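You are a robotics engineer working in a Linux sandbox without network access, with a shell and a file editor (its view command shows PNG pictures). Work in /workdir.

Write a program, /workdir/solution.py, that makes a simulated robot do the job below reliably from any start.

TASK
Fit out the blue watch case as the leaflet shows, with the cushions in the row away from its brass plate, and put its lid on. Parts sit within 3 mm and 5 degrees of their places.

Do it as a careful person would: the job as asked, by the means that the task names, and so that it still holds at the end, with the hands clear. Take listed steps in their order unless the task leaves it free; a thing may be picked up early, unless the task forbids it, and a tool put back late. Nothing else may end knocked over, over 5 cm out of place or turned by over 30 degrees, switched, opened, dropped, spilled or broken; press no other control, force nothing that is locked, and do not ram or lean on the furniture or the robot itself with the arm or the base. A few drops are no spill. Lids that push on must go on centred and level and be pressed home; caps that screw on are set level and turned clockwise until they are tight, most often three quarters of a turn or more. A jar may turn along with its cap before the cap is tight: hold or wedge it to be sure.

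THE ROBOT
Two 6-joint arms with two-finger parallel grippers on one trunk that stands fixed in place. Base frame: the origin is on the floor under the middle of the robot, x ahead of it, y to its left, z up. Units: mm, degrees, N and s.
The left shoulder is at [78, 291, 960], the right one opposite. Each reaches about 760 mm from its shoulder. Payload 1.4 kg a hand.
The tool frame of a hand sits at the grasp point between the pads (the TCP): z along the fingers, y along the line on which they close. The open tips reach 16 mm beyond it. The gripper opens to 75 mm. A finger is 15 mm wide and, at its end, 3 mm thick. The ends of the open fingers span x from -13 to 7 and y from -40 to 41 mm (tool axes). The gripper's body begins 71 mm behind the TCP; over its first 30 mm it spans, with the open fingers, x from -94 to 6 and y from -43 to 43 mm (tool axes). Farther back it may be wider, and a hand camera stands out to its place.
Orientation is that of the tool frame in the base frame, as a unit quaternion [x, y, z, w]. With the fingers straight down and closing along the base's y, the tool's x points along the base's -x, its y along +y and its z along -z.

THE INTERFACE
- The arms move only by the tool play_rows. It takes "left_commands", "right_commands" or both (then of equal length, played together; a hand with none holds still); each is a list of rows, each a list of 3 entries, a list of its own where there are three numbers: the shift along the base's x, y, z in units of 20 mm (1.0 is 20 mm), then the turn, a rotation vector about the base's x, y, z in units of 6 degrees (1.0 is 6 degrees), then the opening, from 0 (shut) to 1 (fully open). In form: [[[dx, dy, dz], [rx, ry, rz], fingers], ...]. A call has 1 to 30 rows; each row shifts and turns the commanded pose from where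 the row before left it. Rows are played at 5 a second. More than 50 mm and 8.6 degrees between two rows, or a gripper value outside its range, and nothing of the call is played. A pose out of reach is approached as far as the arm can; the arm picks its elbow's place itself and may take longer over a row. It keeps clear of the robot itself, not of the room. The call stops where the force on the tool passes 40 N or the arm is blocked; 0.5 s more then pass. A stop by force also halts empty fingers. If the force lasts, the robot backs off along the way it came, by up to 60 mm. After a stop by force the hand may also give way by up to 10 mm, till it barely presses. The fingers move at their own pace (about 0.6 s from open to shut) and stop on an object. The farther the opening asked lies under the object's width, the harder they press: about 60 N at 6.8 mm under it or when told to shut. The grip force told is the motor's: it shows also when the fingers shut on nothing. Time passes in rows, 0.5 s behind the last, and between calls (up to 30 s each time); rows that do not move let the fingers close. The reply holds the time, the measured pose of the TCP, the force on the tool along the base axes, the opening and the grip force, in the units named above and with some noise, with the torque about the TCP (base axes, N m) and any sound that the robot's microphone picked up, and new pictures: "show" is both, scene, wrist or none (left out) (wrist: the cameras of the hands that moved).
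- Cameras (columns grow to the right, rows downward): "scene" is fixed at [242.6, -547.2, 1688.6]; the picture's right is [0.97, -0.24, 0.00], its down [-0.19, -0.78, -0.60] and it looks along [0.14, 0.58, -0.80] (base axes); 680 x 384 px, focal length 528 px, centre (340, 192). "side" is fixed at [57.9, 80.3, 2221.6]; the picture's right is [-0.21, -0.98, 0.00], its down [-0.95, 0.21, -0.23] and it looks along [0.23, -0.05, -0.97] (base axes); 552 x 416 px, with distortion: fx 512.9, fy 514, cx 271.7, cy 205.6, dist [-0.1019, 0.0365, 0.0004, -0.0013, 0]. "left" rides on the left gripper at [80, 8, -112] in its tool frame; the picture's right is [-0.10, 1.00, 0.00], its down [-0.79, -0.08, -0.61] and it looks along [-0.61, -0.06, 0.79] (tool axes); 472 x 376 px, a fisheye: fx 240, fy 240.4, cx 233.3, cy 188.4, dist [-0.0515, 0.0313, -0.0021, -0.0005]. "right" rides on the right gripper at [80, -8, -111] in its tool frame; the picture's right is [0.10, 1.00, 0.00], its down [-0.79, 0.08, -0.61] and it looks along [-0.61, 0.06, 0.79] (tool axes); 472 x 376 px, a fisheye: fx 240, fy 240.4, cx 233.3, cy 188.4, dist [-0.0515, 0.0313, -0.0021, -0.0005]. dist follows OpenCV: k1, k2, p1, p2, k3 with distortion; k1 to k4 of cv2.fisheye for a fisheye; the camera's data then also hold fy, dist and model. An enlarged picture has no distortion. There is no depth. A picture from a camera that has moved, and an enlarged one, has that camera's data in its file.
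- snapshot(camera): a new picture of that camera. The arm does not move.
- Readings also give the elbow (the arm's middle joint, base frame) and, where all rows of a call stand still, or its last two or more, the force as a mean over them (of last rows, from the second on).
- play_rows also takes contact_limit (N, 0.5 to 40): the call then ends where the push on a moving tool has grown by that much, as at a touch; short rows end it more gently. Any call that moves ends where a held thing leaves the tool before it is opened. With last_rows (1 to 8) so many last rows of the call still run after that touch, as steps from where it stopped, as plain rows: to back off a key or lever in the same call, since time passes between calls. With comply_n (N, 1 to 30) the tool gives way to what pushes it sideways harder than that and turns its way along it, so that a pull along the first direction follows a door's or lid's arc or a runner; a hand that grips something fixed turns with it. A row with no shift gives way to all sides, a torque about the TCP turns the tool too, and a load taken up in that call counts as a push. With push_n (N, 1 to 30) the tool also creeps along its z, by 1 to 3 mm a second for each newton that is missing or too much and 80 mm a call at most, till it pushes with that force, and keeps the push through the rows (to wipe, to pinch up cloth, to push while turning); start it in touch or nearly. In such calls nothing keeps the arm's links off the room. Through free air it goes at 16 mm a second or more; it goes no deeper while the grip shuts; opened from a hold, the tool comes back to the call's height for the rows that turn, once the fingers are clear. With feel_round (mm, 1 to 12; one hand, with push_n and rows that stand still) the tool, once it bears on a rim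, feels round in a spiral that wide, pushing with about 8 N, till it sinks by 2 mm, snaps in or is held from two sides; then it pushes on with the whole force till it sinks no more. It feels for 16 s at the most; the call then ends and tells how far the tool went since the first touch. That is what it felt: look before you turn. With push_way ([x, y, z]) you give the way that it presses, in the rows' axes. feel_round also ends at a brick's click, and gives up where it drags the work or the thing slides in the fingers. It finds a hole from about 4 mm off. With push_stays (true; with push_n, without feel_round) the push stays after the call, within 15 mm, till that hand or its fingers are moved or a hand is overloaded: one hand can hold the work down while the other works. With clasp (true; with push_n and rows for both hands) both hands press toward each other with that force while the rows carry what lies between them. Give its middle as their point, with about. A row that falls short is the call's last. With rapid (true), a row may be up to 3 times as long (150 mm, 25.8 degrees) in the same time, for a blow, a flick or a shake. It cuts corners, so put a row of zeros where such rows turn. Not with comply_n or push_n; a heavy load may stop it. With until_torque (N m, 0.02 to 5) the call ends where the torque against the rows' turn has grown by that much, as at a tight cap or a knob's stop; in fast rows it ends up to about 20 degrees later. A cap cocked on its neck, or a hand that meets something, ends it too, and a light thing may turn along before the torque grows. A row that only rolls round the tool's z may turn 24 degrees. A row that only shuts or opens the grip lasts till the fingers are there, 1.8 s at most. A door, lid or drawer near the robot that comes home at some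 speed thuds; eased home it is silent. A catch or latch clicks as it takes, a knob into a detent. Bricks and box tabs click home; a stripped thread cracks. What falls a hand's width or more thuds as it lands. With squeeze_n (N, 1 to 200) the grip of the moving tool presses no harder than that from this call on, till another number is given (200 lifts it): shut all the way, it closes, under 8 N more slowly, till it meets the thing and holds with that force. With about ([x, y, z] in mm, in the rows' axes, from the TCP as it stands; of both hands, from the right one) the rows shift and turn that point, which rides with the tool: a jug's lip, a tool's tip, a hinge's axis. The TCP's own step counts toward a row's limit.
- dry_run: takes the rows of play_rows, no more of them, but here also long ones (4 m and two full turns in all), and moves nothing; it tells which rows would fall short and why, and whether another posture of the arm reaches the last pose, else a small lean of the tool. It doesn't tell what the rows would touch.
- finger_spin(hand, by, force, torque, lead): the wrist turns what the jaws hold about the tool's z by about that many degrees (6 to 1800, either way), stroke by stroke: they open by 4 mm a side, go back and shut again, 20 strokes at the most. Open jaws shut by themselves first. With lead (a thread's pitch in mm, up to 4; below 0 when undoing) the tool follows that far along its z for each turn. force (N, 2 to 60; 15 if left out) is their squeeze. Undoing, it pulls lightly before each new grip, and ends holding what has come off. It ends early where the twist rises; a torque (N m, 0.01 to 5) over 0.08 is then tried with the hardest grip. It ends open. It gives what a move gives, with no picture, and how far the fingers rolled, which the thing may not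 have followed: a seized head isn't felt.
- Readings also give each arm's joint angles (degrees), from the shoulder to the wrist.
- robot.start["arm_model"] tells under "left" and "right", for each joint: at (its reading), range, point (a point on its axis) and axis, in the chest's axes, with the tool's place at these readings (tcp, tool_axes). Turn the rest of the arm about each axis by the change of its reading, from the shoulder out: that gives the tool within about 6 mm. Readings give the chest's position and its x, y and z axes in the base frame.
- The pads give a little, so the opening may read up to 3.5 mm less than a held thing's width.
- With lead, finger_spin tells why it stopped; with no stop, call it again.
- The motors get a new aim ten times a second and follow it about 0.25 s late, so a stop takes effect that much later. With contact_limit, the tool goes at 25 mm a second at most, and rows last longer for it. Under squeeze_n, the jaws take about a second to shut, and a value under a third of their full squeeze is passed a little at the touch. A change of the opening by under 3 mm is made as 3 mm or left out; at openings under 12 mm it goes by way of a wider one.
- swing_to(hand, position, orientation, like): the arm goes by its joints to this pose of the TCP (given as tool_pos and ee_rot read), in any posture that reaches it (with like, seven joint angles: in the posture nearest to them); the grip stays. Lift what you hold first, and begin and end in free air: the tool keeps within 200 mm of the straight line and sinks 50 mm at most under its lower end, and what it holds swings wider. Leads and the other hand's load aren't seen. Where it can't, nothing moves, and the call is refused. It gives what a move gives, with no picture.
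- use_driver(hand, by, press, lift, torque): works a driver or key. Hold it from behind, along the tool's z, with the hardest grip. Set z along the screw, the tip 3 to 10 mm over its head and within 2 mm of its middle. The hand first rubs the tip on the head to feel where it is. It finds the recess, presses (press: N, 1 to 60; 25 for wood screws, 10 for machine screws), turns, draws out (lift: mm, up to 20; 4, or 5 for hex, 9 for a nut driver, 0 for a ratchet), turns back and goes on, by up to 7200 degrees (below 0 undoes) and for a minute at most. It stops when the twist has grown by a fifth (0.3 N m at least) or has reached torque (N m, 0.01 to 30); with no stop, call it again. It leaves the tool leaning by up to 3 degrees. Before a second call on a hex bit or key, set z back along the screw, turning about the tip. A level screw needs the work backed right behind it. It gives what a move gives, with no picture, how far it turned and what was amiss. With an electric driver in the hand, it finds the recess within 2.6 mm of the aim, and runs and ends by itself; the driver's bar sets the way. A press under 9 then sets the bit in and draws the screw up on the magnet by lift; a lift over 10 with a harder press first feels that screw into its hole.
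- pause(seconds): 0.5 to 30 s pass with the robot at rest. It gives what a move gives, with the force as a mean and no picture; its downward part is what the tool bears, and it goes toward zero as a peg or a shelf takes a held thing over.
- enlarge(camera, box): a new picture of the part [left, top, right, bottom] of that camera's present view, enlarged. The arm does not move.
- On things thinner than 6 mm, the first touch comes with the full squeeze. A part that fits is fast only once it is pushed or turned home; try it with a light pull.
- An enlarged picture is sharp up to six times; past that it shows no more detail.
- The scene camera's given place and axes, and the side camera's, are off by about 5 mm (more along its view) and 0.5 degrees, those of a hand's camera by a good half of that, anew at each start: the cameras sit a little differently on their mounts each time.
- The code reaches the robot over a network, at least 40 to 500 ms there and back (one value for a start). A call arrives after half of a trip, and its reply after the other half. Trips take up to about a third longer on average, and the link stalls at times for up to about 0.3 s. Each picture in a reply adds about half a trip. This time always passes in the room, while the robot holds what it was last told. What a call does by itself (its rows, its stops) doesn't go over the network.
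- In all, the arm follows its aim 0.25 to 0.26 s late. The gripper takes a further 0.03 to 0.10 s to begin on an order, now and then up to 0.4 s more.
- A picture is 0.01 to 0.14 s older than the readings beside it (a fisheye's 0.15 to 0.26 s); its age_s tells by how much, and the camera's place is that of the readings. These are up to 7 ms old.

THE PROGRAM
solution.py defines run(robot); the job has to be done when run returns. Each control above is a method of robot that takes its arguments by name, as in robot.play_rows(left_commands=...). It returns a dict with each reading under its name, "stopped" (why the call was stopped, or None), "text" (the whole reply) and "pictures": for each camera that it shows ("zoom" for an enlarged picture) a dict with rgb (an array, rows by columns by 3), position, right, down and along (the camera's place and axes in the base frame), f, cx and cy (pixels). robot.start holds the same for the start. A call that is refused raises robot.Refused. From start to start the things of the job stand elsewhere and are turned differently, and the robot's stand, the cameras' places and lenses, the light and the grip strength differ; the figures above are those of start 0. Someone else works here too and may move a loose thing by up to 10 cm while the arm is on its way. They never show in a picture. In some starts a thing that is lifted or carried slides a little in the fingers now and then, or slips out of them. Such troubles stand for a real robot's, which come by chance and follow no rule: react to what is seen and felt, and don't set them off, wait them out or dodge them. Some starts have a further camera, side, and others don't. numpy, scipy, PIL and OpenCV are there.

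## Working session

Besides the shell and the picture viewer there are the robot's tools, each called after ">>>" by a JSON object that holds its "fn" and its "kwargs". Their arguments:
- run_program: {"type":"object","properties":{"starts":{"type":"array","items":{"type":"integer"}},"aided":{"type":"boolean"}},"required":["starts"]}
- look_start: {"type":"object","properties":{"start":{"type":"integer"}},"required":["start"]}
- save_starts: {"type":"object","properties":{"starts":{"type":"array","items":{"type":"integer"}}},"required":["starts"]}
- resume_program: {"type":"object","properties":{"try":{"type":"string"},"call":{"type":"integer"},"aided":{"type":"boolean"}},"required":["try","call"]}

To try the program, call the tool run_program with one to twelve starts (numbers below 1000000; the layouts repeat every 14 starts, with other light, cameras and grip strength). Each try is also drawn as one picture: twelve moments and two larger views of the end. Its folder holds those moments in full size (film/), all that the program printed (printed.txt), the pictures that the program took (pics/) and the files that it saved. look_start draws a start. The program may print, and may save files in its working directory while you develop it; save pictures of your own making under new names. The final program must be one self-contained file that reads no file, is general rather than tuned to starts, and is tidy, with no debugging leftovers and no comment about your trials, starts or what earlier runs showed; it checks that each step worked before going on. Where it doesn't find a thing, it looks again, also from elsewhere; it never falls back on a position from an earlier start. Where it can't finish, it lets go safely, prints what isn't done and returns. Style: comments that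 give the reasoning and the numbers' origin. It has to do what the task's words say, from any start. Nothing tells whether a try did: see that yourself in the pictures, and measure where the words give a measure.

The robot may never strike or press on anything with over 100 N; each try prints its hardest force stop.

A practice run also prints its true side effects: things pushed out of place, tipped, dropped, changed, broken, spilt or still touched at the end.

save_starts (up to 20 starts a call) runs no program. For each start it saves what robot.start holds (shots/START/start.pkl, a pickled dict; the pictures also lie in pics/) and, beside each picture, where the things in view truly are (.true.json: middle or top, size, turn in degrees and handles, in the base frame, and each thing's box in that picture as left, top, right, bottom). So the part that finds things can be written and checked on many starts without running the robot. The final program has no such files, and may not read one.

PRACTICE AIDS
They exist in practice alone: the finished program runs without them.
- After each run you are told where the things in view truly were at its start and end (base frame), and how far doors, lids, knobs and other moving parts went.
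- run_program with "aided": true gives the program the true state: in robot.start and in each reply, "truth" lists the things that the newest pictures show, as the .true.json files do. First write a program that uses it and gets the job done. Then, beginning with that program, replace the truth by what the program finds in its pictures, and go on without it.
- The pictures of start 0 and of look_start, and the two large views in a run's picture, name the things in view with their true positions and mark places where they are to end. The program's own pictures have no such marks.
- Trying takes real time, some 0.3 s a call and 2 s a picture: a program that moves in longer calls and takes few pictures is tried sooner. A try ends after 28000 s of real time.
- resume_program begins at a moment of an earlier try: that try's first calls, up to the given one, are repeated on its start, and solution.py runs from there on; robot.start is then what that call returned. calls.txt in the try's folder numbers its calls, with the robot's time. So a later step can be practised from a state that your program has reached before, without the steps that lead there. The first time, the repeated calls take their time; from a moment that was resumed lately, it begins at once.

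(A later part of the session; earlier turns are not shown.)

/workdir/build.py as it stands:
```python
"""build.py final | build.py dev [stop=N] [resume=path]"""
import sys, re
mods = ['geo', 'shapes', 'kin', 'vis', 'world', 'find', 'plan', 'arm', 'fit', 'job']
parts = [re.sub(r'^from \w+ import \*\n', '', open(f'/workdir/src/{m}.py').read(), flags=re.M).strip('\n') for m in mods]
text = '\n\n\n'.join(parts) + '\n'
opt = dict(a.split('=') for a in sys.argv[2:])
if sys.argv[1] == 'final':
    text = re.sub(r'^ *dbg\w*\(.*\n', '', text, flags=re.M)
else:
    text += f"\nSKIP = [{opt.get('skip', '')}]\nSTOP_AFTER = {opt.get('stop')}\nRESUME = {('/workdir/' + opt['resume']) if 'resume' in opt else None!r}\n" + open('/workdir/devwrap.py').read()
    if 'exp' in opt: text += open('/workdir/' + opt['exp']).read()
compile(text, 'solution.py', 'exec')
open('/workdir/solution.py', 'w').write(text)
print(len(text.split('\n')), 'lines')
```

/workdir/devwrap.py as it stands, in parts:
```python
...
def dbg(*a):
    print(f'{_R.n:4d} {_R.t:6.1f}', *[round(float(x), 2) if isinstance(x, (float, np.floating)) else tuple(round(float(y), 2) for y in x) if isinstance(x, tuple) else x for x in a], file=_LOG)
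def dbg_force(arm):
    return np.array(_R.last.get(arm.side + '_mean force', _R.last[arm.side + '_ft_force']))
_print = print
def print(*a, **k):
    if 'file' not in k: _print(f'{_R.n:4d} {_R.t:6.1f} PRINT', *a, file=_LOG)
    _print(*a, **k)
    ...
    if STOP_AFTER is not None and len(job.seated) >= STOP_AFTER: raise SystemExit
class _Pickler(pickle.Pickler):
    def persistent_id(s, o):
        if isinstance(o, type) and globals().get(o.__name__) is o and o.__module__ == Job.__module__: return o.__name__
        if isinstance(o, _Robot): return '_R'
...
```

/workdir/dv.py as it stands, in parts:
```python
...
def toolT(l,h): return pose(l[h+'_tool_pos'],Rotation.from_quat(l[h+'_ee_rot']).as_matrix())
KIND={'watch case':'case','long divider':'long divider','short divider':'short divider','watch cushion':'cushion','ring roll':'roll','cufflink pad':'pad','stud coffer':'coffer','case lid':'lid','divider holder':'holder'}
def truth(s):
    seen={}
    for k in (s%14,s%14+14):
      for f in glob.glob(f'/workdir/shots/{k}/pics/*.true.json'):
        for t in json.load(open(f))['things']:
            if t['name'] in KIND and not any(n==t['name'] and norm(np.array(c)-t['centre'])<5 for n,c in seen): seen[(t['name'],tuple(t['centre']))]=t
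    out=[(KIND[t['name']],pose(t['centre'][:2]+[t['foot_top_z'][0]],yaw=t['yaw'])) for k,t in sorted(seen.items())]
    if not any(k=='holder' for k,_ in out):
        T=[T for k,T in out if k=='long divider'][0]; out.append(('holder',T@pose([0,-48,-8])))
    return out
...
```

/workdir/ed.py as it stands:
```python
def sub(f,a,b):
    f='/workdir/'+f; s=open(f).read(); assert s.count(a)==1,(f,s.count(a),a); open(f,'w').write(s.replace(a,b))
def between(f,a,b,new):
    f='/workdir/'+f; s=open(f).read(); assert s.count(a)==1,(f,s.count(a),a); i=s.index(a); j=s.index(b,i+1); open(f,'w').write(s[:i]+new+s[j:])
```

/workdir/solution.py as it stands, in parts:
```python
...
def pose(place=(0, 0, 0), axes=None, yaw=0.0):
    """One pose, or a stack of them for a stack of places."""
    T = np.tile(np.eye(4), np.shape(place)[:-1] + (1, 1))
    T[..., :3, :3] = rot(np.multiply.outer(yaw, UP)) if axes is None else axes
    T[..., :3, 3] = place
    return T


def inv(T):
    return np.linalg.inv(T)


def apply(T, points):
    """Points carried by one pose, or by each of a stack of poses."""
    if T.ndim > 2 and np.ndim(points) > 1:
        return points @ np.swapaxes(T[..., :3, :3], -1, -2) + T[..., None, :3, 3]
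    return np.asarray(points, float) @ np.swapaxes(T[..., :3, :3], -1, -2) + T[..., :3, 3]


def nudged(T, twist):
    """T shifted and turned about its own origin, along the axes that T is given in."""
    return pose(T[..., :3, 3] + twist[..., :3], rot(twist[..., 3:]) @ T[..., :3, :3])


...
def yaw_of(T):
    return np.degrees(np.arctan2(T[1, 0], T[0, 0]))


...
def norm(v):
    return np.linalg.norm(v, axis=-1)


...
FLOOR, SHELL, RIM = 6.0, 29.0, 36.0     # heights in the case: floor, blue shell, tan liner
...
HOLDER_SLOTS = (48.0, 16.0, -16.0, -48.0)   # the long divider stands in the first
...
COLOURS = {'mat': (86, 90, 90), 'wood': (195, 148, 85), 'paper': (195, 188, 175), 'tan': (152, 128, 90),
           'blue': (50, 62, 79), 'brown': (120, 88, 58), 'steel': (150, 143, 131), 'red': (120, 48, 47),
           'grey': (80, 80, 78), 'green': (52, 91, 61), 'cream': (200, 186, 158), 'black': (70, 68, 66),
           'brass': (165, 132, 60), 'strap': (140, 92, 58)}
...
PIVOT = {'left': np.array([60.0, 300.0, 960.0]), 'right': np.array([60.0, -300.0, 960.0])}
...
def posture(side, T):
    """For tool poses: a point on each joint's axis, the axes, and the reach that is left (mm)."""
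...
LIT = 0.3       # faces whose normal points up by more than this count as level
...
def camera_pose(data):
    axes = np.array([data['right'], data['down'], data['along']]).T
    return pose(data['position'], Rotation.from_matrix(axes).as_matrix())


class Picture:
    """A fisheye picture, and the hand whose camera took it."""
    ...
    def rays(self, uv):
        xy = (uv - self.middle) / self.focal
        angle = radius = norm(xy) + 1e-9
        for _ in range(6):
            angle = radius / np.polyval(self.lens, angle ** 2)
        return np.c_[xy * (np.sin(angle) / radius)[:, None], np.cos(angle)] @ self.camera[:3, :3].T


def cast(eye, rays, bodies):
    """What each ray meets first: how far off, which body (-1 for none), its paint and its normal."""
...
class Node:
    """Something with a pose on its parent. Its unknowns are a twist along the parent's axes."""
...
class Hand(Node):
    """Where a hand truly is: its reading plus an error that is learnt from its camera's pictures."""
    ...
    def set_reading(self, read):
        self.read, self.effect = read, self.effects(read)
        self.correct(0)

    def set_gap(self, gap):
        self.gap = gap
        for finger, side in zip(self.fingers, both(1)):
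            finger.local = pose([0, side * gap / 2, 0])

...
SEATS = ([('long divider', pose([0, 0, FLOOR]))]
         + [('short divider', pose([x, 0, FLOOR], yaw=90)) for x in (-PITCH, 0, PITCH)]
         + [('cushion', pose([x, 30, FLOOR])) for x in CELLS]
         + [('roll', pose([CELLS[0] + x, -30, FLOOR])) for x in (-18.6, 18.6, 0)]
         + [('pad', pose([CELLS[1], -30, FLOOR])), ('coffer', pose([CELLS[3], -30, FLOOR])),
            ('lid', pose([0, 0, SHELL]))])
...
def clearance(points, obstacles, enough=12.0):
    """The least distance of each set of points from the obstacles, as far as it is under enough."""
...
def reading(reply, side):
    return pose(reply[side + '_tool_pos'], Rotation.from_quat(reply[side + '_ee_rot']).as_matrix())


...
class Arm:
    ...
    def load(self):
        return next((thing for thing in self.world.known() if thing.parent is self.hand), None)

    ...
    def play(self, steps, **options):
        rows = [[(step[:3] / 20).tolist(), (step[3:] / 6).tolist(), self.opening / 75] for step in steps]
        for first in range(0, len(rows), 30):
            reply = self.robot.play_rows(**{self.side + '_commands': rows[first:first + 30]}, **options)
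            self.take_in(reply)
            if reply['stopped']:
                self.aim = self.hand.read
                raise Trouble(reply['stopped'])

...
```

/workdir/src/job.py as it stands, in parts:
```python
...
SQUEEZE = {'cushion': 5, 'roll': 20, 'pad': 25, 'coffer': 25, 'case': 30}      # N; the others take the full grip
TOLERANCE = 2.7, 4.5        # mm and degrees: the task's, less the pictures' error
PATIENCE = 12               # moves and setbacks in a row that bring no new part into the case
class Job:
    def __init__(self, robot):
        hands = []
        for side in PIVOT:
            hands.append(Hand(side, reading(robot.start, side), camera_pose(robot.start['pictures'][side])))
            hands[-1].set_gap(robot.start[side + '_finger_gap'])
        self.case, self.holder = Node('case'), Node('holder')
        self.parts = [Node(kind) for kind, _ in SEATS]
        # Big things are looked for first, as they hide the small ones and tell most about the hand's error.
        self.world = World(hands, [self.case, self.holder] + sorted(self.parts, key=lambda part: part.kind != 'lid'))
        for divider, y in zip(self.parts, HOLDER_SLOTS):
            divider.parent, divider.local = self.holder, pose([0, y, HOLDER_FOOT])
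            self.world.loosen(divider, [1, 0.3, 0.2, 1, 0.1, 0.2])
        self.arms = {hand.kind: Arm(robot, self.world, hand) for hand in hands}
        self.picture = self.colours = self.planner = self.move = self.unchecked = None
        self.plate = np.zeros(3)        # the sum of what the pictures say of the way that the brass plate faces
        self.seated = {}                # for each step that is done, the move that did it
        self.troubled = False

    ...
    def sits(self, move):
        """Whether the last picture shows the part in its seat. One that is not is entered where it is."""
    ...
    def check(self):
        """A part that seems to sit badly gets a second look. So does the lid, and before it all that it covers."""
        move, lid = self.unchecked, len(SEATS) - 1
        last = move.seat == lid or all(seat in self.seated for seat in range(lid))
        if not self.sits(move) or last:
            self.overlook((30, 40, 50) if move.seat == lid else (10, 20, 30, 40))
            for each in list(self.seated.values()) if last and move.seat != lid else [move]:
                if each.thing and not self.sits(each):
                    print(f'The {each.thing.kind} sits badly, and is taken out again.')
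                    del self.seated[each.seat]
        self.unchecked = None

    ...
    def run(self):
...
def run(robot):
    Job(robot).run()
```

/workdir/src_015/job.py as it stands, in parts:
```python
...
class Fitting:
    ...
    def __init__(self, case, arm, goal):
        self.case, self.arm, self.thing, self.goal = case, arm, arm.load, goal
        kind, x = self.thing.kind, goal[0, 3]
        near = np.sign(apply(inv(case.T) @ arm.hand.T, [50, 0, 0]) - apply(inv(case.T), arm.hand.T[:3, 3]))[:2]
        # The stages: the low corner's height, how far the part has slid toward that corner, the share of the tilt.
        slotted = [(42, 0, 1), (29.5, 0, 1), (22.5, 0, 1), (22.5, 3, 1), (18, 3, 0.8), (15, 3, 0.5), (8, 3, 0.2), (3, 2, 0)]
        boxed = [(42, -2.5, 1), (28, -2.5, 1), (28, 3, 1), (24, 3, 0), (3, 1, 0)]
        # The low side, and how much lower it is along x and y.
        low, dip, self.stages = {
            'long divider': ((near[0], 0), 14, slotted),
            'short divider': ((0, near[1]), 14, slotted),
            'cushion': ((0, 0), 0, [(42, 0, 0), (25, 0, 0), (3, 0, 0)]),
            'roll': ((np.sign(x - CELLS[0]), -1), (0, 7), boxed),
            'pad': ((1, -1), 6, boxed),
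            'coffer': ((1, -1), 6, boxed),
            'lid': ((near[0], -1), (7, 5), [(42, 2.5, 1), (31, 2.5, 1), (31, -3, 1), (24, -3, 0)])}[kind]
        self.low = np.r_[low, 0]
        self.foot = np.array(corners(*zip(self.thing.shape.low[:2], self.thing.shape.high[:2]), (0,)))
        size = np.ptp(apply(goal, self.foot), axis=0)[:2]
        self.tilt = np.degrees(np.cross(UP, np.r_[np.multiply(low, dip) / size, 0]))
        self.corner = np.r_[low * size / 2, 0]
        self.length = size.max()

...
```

```bash
cd /workdir && python3 - <<'E'
from ed import *
sub('src/job.py',"if each.thing and not self.sits(each):","if not self.sits(each):")
sub('devwrap.py',"class _Pickler(","_sits = Job.sits\nJob.sits = lambda s, m: True if m.thing is None else _sits(s, m)\nclass _Pickler(")
E
cat > fake.py <<'E'
"""An ideal robot with my own renderer: tests the program's flow. fake.py LAYOUT [fault ...]"""
import sys,os,pickle,json,glob,types,time
import numpy as np,cv2
lay=int(sys.argv[1]); FAULT=dict(a.split('=') for a in sys.argv[2:])
d=f'/tmp/fake{lay}'; os.system(f'rm -rf {d}; mkdir {d}'); os.chdir(d)
m=types.ModuleType('sol'); sys.modules['sol']=m; exec(compile(open('/workdir/solution.py').read(),'solution.py','exec'),m.__dict__)
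g=m.__dict__; globals().update({k:v for k,v in g.items() if not k.startswith('_') and k not in('run','print','d','m','g')})
KIND={'watch case':'case','long divider':'long divider','short divider':'short divider','watch cushion':'cushion','ring roll':'roll','cufflink pad':'pad','stud coffer':'coffer','case lid':'lid','divider holder':'holder'}
def truth(s):
    seen={}
    for k in (s%14,s%14+14):
      for f in glob.glob(f'/workdir/shots/{k}/pics/*.true.json'):
        for t in json.load(open(f))['things']:
            if t['name'] in KIND and not any(n==t['name'] and norm(np.array(c)-t['centre'])<5 for n,c in seen): seen[(t['name'],tuple(t['centre']))]=t
    out=[(KIND[t['name']],pose(t['centre'][:2]+[740.],yaw=t['yaw'])) for k,t in sorted(seen.items())]
    L=[T for k,T in out if k=='long divider'][0]; S=[T for k,T in out if k=='short divider'][0]
    if (inv(L)@S)[1,3]>0: L=L@pose(yaw=180)
    H=L@pose([0,-48,0])
    return [x for x in out if 'divider' not in x[0] and x[0]!='holder']+[('holder',H)]+[(k,H@pose([0,y,8])) for (k,_),y in zip(SEATS,HOLDER_SLOTS)]
class Robot:
    class Refused(Exception): pass
    def __init__(s):
        s.start=pickle.load(open(f'/workdir/shots/{lay}/start.pkl','rb')); s.t=0
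        s.H={h:Hand(h,reading(s.start,h),camera_pose(s.start['pictures'][h])) for h in PIVOT}
        for h in s.H.values(): h.set_gap(75.)
        s.things=[Node(k,T) for k,T in truth(lay)]; s.case=[t for t in s.things if t.kind=='case'][0]; s.grips=0; s.rows=0
    def held(s,h): return next((t for t in s.things if t.parent is h),None)
    def reply(s,stopped=None):
        r=dict(t=s.t,stopped=stopped,text='')
        for k,h in s.H.items():
            t=s.held(h); f=0
            if t and t is not s.case:
                p=apply(t.T,t.shape.points); c=apply(inv(s.case.T),p); inside=(abs(c[:,:2].mean(0))<[125,65]).all()
                f=max(0,0.8*((SHELL if t.kind=='lid' else FLOOR)*inside+740-p[:,2].min()))
                if inside and FAULT.get('block')==t.kind and s.grips<=int(FAULT.get('till',99)): f=max(0,0.8*(776-p[:,2].min()))
            r.update({k+'_tool_pos':h.read[:3,3].tolist(),k+'_ee_rot':Rotation.from_matrix(h.read[:3,:3]).as_quat().tolist(),k+'_ft_force':[0,0,f],k+'_torque':[0,0,0],k+'_finger_gap':h.gap})
        return r
    def leave(s,t,upright=True):
        T=t.T; c=inv(s.case.T)@T; t.parent=None
        if t is not s.case and (abs(c[:2,3])<[120,60]).all(): t.parent=s.case; t.local=pose([*c[:2,3],SHELL if t.kind=='lid' else FLOOR],yaw=yaw_of(c))
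        else: t.local=pose([*T[:2,3],748 if 'divider' in t.kind else 740],yaw=yaw_of(T))
    def play_rows(s,**kw):
        for k,h in s.H.items():
            for a,b,o in kw.get(k+'_commands',[]):
                assert norm(a)*20<=50 and norm(b)*6<=8.6 and 0<=o<=1,(a,b,o)
                s.t+=0.2; h.set_reading(nudged(h.read,np.r_[np.array(a)*20,np.array(b)*6])); t=s.held(h)
                sp=posture(k,h.read)[2]
                if sp<-1: dbg('FAKE out of reach',float(sp))
                if t is None and o==0 and h.gap>1:
                    tip=apply(h.T,[0,0,12])
                    for x in sorted(s.things,key=lambda x:x.kind=='case'):
                        if x.kind!='holder' and clearance(tip[None],[(x.shape,x.T)])<1.5:
                            w=np.ptp(apply(inv(h.T)@x.T,x.shape.points)[:,1]); w={'case':8.5,'lid':16}.get(x.kind,4 if 'divider' in x.kind else w)
                            x.local=inv(h.T)@x.T; x.parent=h; h.set_gap(min(w,h.gap)-1); s.grips+=1; s.rows=0; break
                    else: h.set_gap(0.)
                elif t is None or o*75>h.gap+1:
                    if t: s.leave(t)
                    h.set_gap(o*75)
                s.rows+=1
                if t and s.grips==int(FAULT.get('drop',-1)) and s.rows==9:
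                    s.leave(t); h.set_gap(0.); return s.reply('the held thing left the tool')
                if t and s.grips==int(FAULT.get('slide',-1)) and s.rows==12: t.local=nudged(t.local,np.array([3,0,5,0,5,0.]))
                if t and s.grips==int(FAULT.get('move',-1)) and s.rows==12: s.case.local=nudged(s.case.local,np.array([-10,-60,0,0,0,15.]))
        s.t+=0.5; return s.reply()
    def pause(s,seconds): s.t+=seconds; return s.reply()
    def snapshot(s,camera):
        h=s.H[camera]; D=dict(s.start['pictures'][camera]); C=h.read@h.mount
        D.update(position=C[:3,3],right=C[:3,0],down=C[:3,1],along=C[:3,2]); P=Picture(D,h)
        uv=np.stack(np.meshgrid(np.arange(472.),np.arange(376.)),2).reshape(-1,2)+np.random.uniform(-.5,.5,(472*376,2))
        _,o,p,n=cast(C[:3,3],P.rays(uv),s.things+h.fingers+[h.palm])
        rgb=np.array(list(COLOURS.values()),np.float32)[p]*np.where(n[:,2]>LIT,1,0.46)[:,None]
        D['rgb']=cv2.GaussianBlur(rgb.reshape(376,472,3).astype(np.float32),(0,0),0.8).astype(np.uint8)
        return dict(s.reply(),pictures={camera:D})
R=Robot(); m.run(R)
for t in R.things:
    if t.parent is not R.case and t.kind not in('case','holder'): print('LEFT',t.kind,t.T[:3,3])
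E
python3 build.py dev; (OMP_NUM_THREADS=1 timeout 570 python3 fake.py 11 > v/f11.txt 2>&1 &) ; OMP_NUM_THREADS=1 timeout 570 python3 fake.py 3 block=roll till=11 move=3 slide=2 drop=7; cat v/f11.txt
```

```text
1837 lines
Setback: the case has been moved.
Setback: the held thing left the tool.
The cushion has slipped out of the hand.
The long divider sits badly, and is taken out again.

    ~~~~~~~^^
  File "solution.py", line 1715, in run
    self.carry()
    ~~~~~~~~~~^^
  File "solution.py", line 1696, in carry
    self.move = self.next_move()
                ~~~~~~~~~~~~~~^^
  File "solution.py", line 1680, in next_move
    if not self.seated or planner.case_cost(self.case.T[None], seats[:1])[0] > 4:
                          ~~~~~~~~~~~~~~~~~^^^^^^^^^^^^^^^^^^^^^^^^^^^^^^
  File "solution.py", line 1068, in case_cost
    cost += self.table_cost(hand, kind, loose[0].T, self.obstacles())
                                        ~~~~~^^^
IndexError: list index out of range

LEFT lid [470. 421. 740.]
Setback: the grip on the lid missed.
Setback: the grip on the lid missed.
Setback: the grip on the lid missed.
Setback: the grip on the lid missed.
Setback: the grip on the lid missed.
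Setback: the grip on the lid missed.
Setback: the grip on the lid missed.
Setback: the grip on the lid missed.
Setback: the grip on the lid missed.
Setback: the grip on the lid missed.
Setback: the grip on the lid missed.
Not in place: lid.
LEFT lid [413.    3.6 740. ]
```

```bash
cd /workdir && grep -E "MOVE|seated|PRINT|FAKE|lost|refit|END" /tmp/fake3/dbg.txt | cut -c1-170; echo; grep -E "MOVE|seated|PRINT|FAKE|lost|END" /tmp/fake11/dbg.txt | cut -c1-170 | head -70;  grep plate /tmp/fake11/dbg.txt | head
```

```text
  16   15.9 refit cushion 0 0.13 (0.58, 21.09) [ 8.7  8.6  0.  -0.   0.   0.2]
  16   15.9 lost cushion [349.8 173.  740. ]
  16   15.9 refit cushion 0 0.0 (0.74, 22.7) [ 7.7  4.2  0.  -0.  -0.   0.5]
  26   27.4 refit cushion 0 0.64 (0.53, 14.87) [-1.3  0.8  0.   0.  -0.  -0.3]
  26   27.4 lost cushion [351.  132.2 739.8]
  29   30.6 === MOVE case left lean 10 seat None cost -13.25 from [564.9 156.5 740. ] to [519.7 191.  740. ] wall 13
  42   45.4 === MOVE long divider left lean 10 seat 0 cost 0.05 from [418.  134.3 748.1] to [0. 0. 6.] wall 18
 241  327.3   seated long divider [-0.4 -0.2 -2.7  0.3 -1.1 -0.1] 0.87 51.22
 244  331.5   seated long divider [-2.2 -0.1 -0.5 -0.  -0.1 -0.1] 0.83 81.74
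 244  331.5 === MOVE short divider left lean 28 seat 1 cost 0.53 from [385.9 138.2 748.2] to [-60.   0.   6.] wall 28
 256  346.4 refit case 29 0.06 (0.07, 429.13) [ 1.3  5.3  0.  -0.   0.   0.4]
 256  346.4 lost case [523.5 192.1 740.1]
 256  346.4 refit roll 10 0.54 (0.6, 45.12) [-0.1 -0.   0.  -0.1 -0.1  1. ]
 256  346.4 PRINT Setback: the case has been moved.
 294  395.0   seated short divider [-0.2  0.  -0.1 -0.1  0.2  0. ] 0.95 45.24
 294  395.0 === MOVE short divider left lean 28 seat 2 cost 0.53 from [354.3 142.1 748.1] to [0. 0. 6.] wall 33
 338  453.8   seated short divider [-0.  -0.  -0.4 -0.1  0.4 -0. ] 0.94 44.28
 338  453.8 === MOVE short divider left lean 28 seat 3 cost 0.53 from [322.4 146.3 748. ] to [60.  0.  6.] wall 36
 382  512.6   seated short divider [ 0.1 -0.  -0.6 -0.2  0.2 -0. ] 0.89 33.19
 382  512.6 === MOVE cushion left lean 28 seat 4 cost 1.53 from [ 362.2 -175.9  740.1] to [-90.  30.   6.] wall 39
 417  553.3   seated cushion [ 0.3  0.9  0.  -0.1 -0.2 -0.4] 1.0 42.51
 417  553.3 === MOVE cushion right lean 10 seat None cost 2.96 from [ 450.4 -136.2  740. ] to [ 373.8 -127.6  740. ] wall 45
 428  567.1 PRINT Setback: the held thing left the tool.
 430  568.1 PRINT The cushion has slipped out of the hand.
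 434  573.2 === MOVE cushion right lean 10 seat None cost 2.99 from [ 450.1 -136.5  740. ] to [ 359.7 -114.5  740. ] wall 50
 452  591.6 === MOVE cushion left lean 20 seat 5 cost 0.76 from [ 359.2 -115.3  740. ] to [-30.  30.   6.] wall 51
 489  637.9   seated cushion [-0.1  0.1 -0.1 -0.   0.2 -0.1] 0.98 39.01
 489  637.9 === MOVE cushion right lean 54 seat None cost 7.12 from [ 707.1 -177.3  739.9] to [ 365.3 -119.9  740. ] wall 55
 502  656.5 refit cushion 34 0.64 (0.66, 55.36) [-0.4  0.1  0.5  0.  -0.3 -0. ]
 508  663.0 refit cushion 34 0.4 (1.0, 49.82) [ -0.6   3.7  -0.1   0.    0.  -22.2]
 508  663.0 === MOVE cushion left lean 20 seat 6 cost 0.76 from [ 364.1 -120.5  740. ] to [30. 30.  6.] wall 57
 545  712.1   seated cushion [ 0.1  0.4 -0.3 -0.1 -0.  -0.1] 0.97 39.66
 545  712.1 === MOVE roll right lean 20 seat None cost 3.71 from [ 580.2 -207.8  739.9] to [350.3 -10.7 740. ] wall 62
 564  736.8 === MOVE roll right lean 28 seat None cost 3.8 from [ 605.4 -138.7  740. ] to [349.2 -85.3 740. ] wall 65
 582  758.0 === MOVE cushion right lean 54 seat None cost 8.61 from [682.5 -63.4 739.9] to [ 407.  -142.2  740. ] wall 68
 600  779.4 === MOVE cushion left lean 28 seat 7 cost 1.54 from [ 405.9 -145.7  740. ] to [90. 30.  6.] wall 69
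 636  824.0   seated cushion [-0.   0.1 -0.5  0.   0.1 -0.2] 0.99 37.46
 636  824.0 === MOVE roll left lean 10 seat 8 cost 0.88 from [346.  -86.9 740.1] to [-108.6  -30.     6. ] wall 72
 676  875.0   seated roll [-0.7 -0.9 -0.2  0.1 -0.5  0.1] 1.0 46.69
 676  875.0 === MOVE roll left lean 10 seat 9 cost 0.63 from [347.8 -12.7 740.1] to [-71.4 -30.    6. ] wall 75
 720  936.0   seated roll [ 0.7 -0.5 -0.2  0.3  0.3 -0.2] 1.0 47.24
 720  936.0 === MOVE roll left lean 35 seat 10 cost 4.64 from [578.1 -33.8 739.9] to [-90. -30.   6.] wall 77
 757  981.7   seated roll [ 0.1 -0.1 -0.4  0.7 -0.  -0.2] 0.95 25.93
 757  981.7 === MOVE pad left lean 10 seat 11 cost 1.63 from [345.1 276.3 740.1] to [-30. -30.   6.] wall 82
 798 1037.4   seated pad [-0.5 -0.7 -0.3  0.5 -0.3 -0. ] 0.98 59.89
 798 1037.4 === MOVE coffer left lean 20 seat 12 cost 2.13 from [404.2 -48.3 740.1] to [ 90. -30.   6.] wall 85
 839 1090.1   seated coffer [-0.8 -0.7 -0.3 -0.2 -0.3 -0.3] 0.91 40.95
 842 1092.7   seated long divider [-2.9 -0.2 -0.1 -0.   0.  -0.2] 1.0 33.63
 842 1092.7 PRINT The long divider sits badly, and is taken out again.
 842 1092.7   seated short divider [-0.1 -0.4 -0.1  0.1  0.  -0. ] 0.98 27.29
 842 1092.7   seated short divider [ 0.  -0.6 -0.   0.   0.   0. ] 0.95 19.6
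 842 1092.7   seated short divider [ 0.1 -0.5 -0.  -0.1  0.1  0. ] 0.95 27.34
 842 1092.7   seated cushion [-0.   1.1 -0.1 -0.   0.1 -0. ] 0.99 30.59
 842 1092.7   seated cushion [-0.1  0.3 -0.1 -0.   0.1 -0.1] 0.97 30.32
 842 1092.7   seated cushion [ 0.   0.3 -0.1 -0.1 -0.   0.1] 0.97 27.93
 842 1092.7   seated cushion [-0.  -0.3 -0.1 -0.1  0.1 -0.2] 0.95 19.95
 842 1092.7   seated roll [-0.9 -0.9 -0.1  0.1  0.2  0. ] 0.97 28.26
 842 1092.7   seated roll [ 0.8 -0.7 -0.1  0.2  0.3 -0.1] 0.96 32.11
 842 1092.7   seated roll [-0.  -0.8 -0.2  0.3  0.2  0.1] 0.97 27.49
 842 1092.7   seated pad [-0.7 -1.  -0.1  0.  -0.  -0.2] 0.97 42.92
 842 1092.7   seated coffer [-0.6 -1.2  0.1 -0.3 -0.6 -0.3] 1.0 26.48
    if not self.seated or planner.case_cost(self.case.T[None], seats[:1])[0] > 4:
 842 1092.7 PRINT 
    if not self.seated or planner.case_cost(self.case.T[None], seats[:1])[0] > 4:
 842 1092.7 END wall 89

  14   16.6 lost cushion [521.5 138.5 740. ]
  17   19.2 === MOVE case right lean 28 seat None cost -39.96 from [669.7  -6.2 740. ] to [635.4  24.  740. ] wall 11
  30   32.0 === MOVE long divider right lean 35 seat 0 cost 2.16 from [591.2 121.9 747.9] to [0. 0. 6.] wall 14
  74   85.8   seated long divider [-0.   0.  -0.1  0.4  0.3 -0. ] 0.95 48.1
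  74   85.8 === MOVE short divider left lean 42 seat 1 cost 5.6 from [567.2 143.  747.9] to [-60.   0.   6.] wall 18
 119  148.7   seated short divider [ 0.  -0.  -0.8 -0.   0.   0. ] 0.98 22.03
 119  148.7 === MOVE short divider left lean 35 seat 2 cost 6.01 from [542.9 164.  748. ] to [0. 0. 6.] wall 23
 163  207.1   seated short divider [-0.1 -0.  -1.1 -0.3 -0.2  0.1] 0.98 25.05
 163  207.1 === MOVE short divider left lean 35 seat 3 cost 4.8 from [518.8 185.1 747.9] to [60.  0.  6.] wall 27
 207  265.5   seated short divider [-0.   0.  -0.5  0.1 -0.  -0. ] 0.98 24.7
 207  265.5 === MOVE cushion right lean 10 seat None cost 10.9 from [ 482.2 -157.1  739.8] to [ 482.6 -157.3  740. ] wall 33
 226  292.2 === MOVE cushion left lean 54 seat 4 cost 8.93 from [ 479.2 -159.1  740. ] to [-90.  30.   6.] wall 36
 261  338.7   seated cushion [-0.3  0.4 -0.1 -0.2 -0.2  1.1] 1.0 38.81
 261  338.7 === MOVE cushion right lean 10 seat None cost 7.03 from [ 476.3 -343.9  740. ] to [ 412.3 -211.8  740. ] wall 41
 280  362.8 === MOVE cushion left lean 54 seat 5 cost 4.67 from [ 411.8 -212.2  740. ] to [-30.  30.   6.] wall 43
 316  408.8   seated cushion [-0.4  0.4  0.1 -0.1  0.   0.8] 1.0 36.79
 316  408.8 === MOVE cushion right lean 28 seat None cost 6.36 from [ 582.5 -173.6  740. ] to [ 517.3 -154.4  740. ] wall 47
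 335  432.9 === MOVE cushion left lean 48 seat 6 cost 3.92 from [ 516.9 -154.6  740. ] to [30. 30.  6.] wall 49
 370  475.8   seated cushion [-0.1  0.3  0.1 -0.  -0.   0.4] 1.0 36.31
 370  475.8 === MOVE cushion right lean 42 seat None cost 7.82 from [ 675.9 -352.3  740. ] to [ 450.6 -176.9  740. ] wall 53
 389  500.9 === MOVE cushion left lean 48 seat 7 cost 3.93 from [ 449.6 -175.5  740. ] to [90. 30.  6.] wall 54
 423  542.5   seated cushion [-0.1  0.6 -0.  -0.1 -0.1  0.7] 0.97 37.6
 423  542.5 === MOVE roll left lean 48 seat 8 cost 4.07 from [348.7  34.1 739.8] to [-108.6  -30.     6. ] wall 57
 462  592.4   seated roll [-0.7 -0.4 -0.3  0.3 -0.5  0.2] 0.99 43.36
 462  592.4 === MOVE roll left lean 42 seat 9 cost 3.29 from [ 334.9 -161.2  740.1] to [-71.4 -30.    6. ] wall 60
 502  645.0   seated roll [ 0.6 -0.1 -0.4  0.1  0.3 -0.1] 0.92 42.52
 502  645.0 === MOVE roll left lean 48 seat 10 cost 5.18 from [407.1 -84.2 740.1] to [-90. -30.   6.] wall 63
 539  692.3   seated roll [ 0.3 -0.3 -0.7  0.3 -0.3 -0.3] 0.96 32.95
 539  692.3 === MOVE pad left lean 42 seat 11 cost 3.98 from [426.   64.9 740. ] to [-30. -30.   6.] wall 66
 580  745.4   seated pad [ 0.7 -0.6  0.1  0.2  0.2  0. ] 0.99 58.41
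 580  745.4 === MOVE coffer left lean 35 seat 12 cost 3.34 from [299.1 -95.1 740.1] to [ 90. -30.   6.] wall 69
 621  799.7   seated coffer [ 0.5 -0.4 -0.2 -0.4  0.3  0.2] 0.85 31.35
 624  801.9   seated long divider [ 1.1  0.1 -0.1  0.2 -0.  -0. ] 0.87 14.8
 624  801.9   seated short divider [-0.  -0.8 -0.   0.1 -0.1  0.1] 0.68 6.32
 624  801.9   seated short divider [-0.3 -0.8  0.   0.1 -0.1  0.2] 0.99 22.72
 624  801.9   seated short divider [-0.2 -0.9  0.  -0.  -0.   0.1] 0.9 22.3
 624  801.9   seated cushion [-0.5  0.5 -0.1 -0.  -0.1  1.7] 0.93 16.15
 624  801.9   seated cushion [-0.3  0.7 -0.  -0.  -0.   0.9] 0.96 27.62
 624  801.9   seated cushion [-0.2  0.5 -0.  -0.   0.   0.7] 0.97 35.53
 624  801.9   seated cushion [-0.1  0.7  0.1  0.  -0.   0.6] 0.9 36.64
 624  801.9   seated roll [-1.  -0.8 -0.1  0.2 -0.   0.2] 0.93 23.24
 624  801.9   seated roll [ 0.8 -0.7 -0.1  0.1  0.  -0.1] 0.93 10.6
 624  801.9   seated roll [ 0.3 -1.1 -0.2  0.2 -0.4 -0.3] 0.81 10.46
 624  801.9   seated pad [ 0.8 -0.8  0.  -0.  -0.   0. ] 0.94 35.62
 624  801.9   seated coffer [ 0.7 -0.6 -0.2 -0.6  0.2  0.1] 0.97 28.8
 624  801.9 === MOVE lid left lean 60 seat None cost 13.08 from [792.1 222.  740. ] to [419.    2.2 740. ] wall 73
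 642  822.5 === MOVE lid right lean 54 seat 13 cost 3.73 from [413.2   3.6 740. ] to [ 0.  0. 29.] wall 75
 650  837.2 PRINT Setback: the grip on the lid missed.
 653  840.5 === MOVE lid right lean 54 seat 13 cost 3.73 from [413.3   3.5 740. ] to [ 0.  0. 29.] wall 76
 660  846.5 PRINT Setback: the grip on the lid missed.
 663  849.8 === MOVE lid right lean 54 seat 13 cost 3.73 from [413.3   3.5 740. ] to [ 0.  0. 29.] wall 77
 670  855.8 PRINT Setback: the grip on the lid missed.
 673  859.1 === MOVE lid right lean 54 seat 13 cost 3.72 from [413.2   3.5 740. ] to [ 0.  0. 29.] wall 77
 680  865.1 PRINT Setback: the grip on the lid missed.
 683  868.4 === MOVE lid right lean 54 seat 13 cost 3.73 from [413.2   3.5 740. ] to [ 0.  0. 29.] wall 78
 690  874.4 PRINT Setback: the grip on the lid missed.
 693  877.7 === MOVE lid right lean 54 seat 13 cost 3.73 from [413.3   3.5 740. ] to [ 0.  0. 29.] wall 78
 700  883.7 PRINT Setback: the grip on the lid missed.
 703  887.0 === MOVE lid right lean 54 seat 13 cost 3.74 from [413.3   3.5 740. ] to [ 0.  0. 29.] wall 79
 710  893.0 PRINT Setback: the grip on the lid missed.
 713  896.3 === MOVE lid right lean 54 seat 13 cost 3.73 from [413.3   3.5 740. ] to [ 0.  0. 29.] wall 79
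 720  902.3 PRINT Setback: the grip on the lid missed.
 723  905.6 === MOVE lid right lean 54 seat 13 cost 3.74 from [413.3   3.5 740. ] to [ 0.  0. 29.] wall 80
 730  911.6 PRINT Setback: the grip on the lid missed.
 733  914.9 === MOVE lid right lean 54 seat 13 cost 3.73 from [413.3   3.5 740. ] to [ 0.  0. 29.] wall 80
 740  920.9 PRINT Setback: the grip on the lid missed.
 743  924.2 === MOVE lid right lean 54 seat 13 cost 3.73 from [413.3   3.5 740. ] to [ 0.  0. 29.] wall 81
 750  930.2 PRINT Setback: the grip on the lid missed.
 754  938.6 PRINT Not in place: lid.
 754  938.6 END wall 81
  14   16.6 plate [0. 0. 0.]
  17   19.2 plate [-7.8  5.2 -0. ]
  20   22.2 plate [-7.8  5.2 -0. ]
  25   26.4 plate [-7.8  5.2 -0. ]
  30   32.0 plate [-7.8  5.2 -0. ]
  33   34.2 plate [-7.8  5.2 -0. ]
  38   38.6 plate [-7.8  5.2 -0. ]
  42   42.9 plate [-7.8  5.2 -0. ]
  45   45.3 plate [-7.8  5.2 -0. ]
  56   61.7 plate [-7.8  5.2 -0. ]
```

```bash
cd /workdir; ls; wc -l src/*; cat build.py
```

```text
ba.py
ba4.pkl
ba4b.pkl
base0.py
build.py
col.pkl
devwrap.py
dv.py
ed.py
exp1.py
exp2.py
exp3.py
fake.py
jq.py
kin_old.py
pics
rep.py
rep2.py
replay.py
runs
shapes_param.py
shots
solution.py
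src
src_012
src_015
src_018
start0
t0.py
t1.py
t10.py
t11.py
t12.py
t13.py
t14.py
t15.py
t16.py
t17.py
t18.py
t19.py
t2.py
t20.py
t21.py
t22.py
t23.py
t3.py
t4.py
t5.py
t6.py
t7.py
t8.py
t9.py
ut.py
v
views4.pkl
vis_old.py
  142 src/arm.py
  151 src/find.py
  125 src/fit.py
   76 src/geo.py
  377 src/job.py
   35 src/kin.py
  273 src/plan.py
  148 src/shapes.py
  190 src/vis.py
  216 src/world.py
 1733 total
"""build.py final | build.py dev [stop=N] [resume=path]"""
import sys, re
mods = ['geo', 'shapes', 'kin', 'vis', 'world', 'find', 'plan', 'arm', 'fit', 'job']
parts = [re.sub(r'^from \w+ import \*\n', '', open(f'/workdir/src/{m}.py').read(), flags=re.M).strip('\n') for m in mods]
text = '\n\n\n'.join(parts) + '\n'
opt = dict(a.split('=') for a in sys.argv[2:])
if sys.argv[1] == 'final':
    text = re.sub(r'^ *dbg\w*\(.*\n', '', text, flags=re.M)
else:
    text += f"\nSKIP = [{opt.get('skip', '')}]\nSTOP_AFTER = {opt.get('stop')}\nRESUME = {('/workdir/' + opt['resume']) if 'resume' in opt else None!r}\n" + open('/workdir/devwrap.py').read()
    if 'exp' in opt: text += open('/workdir/' + opt['exp']).read()
compile(text, 'solution.py', 'exec')
open('/workdir/solution.py', 'w').write(text)
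print(len(text.split('\n')), 'lines')
```

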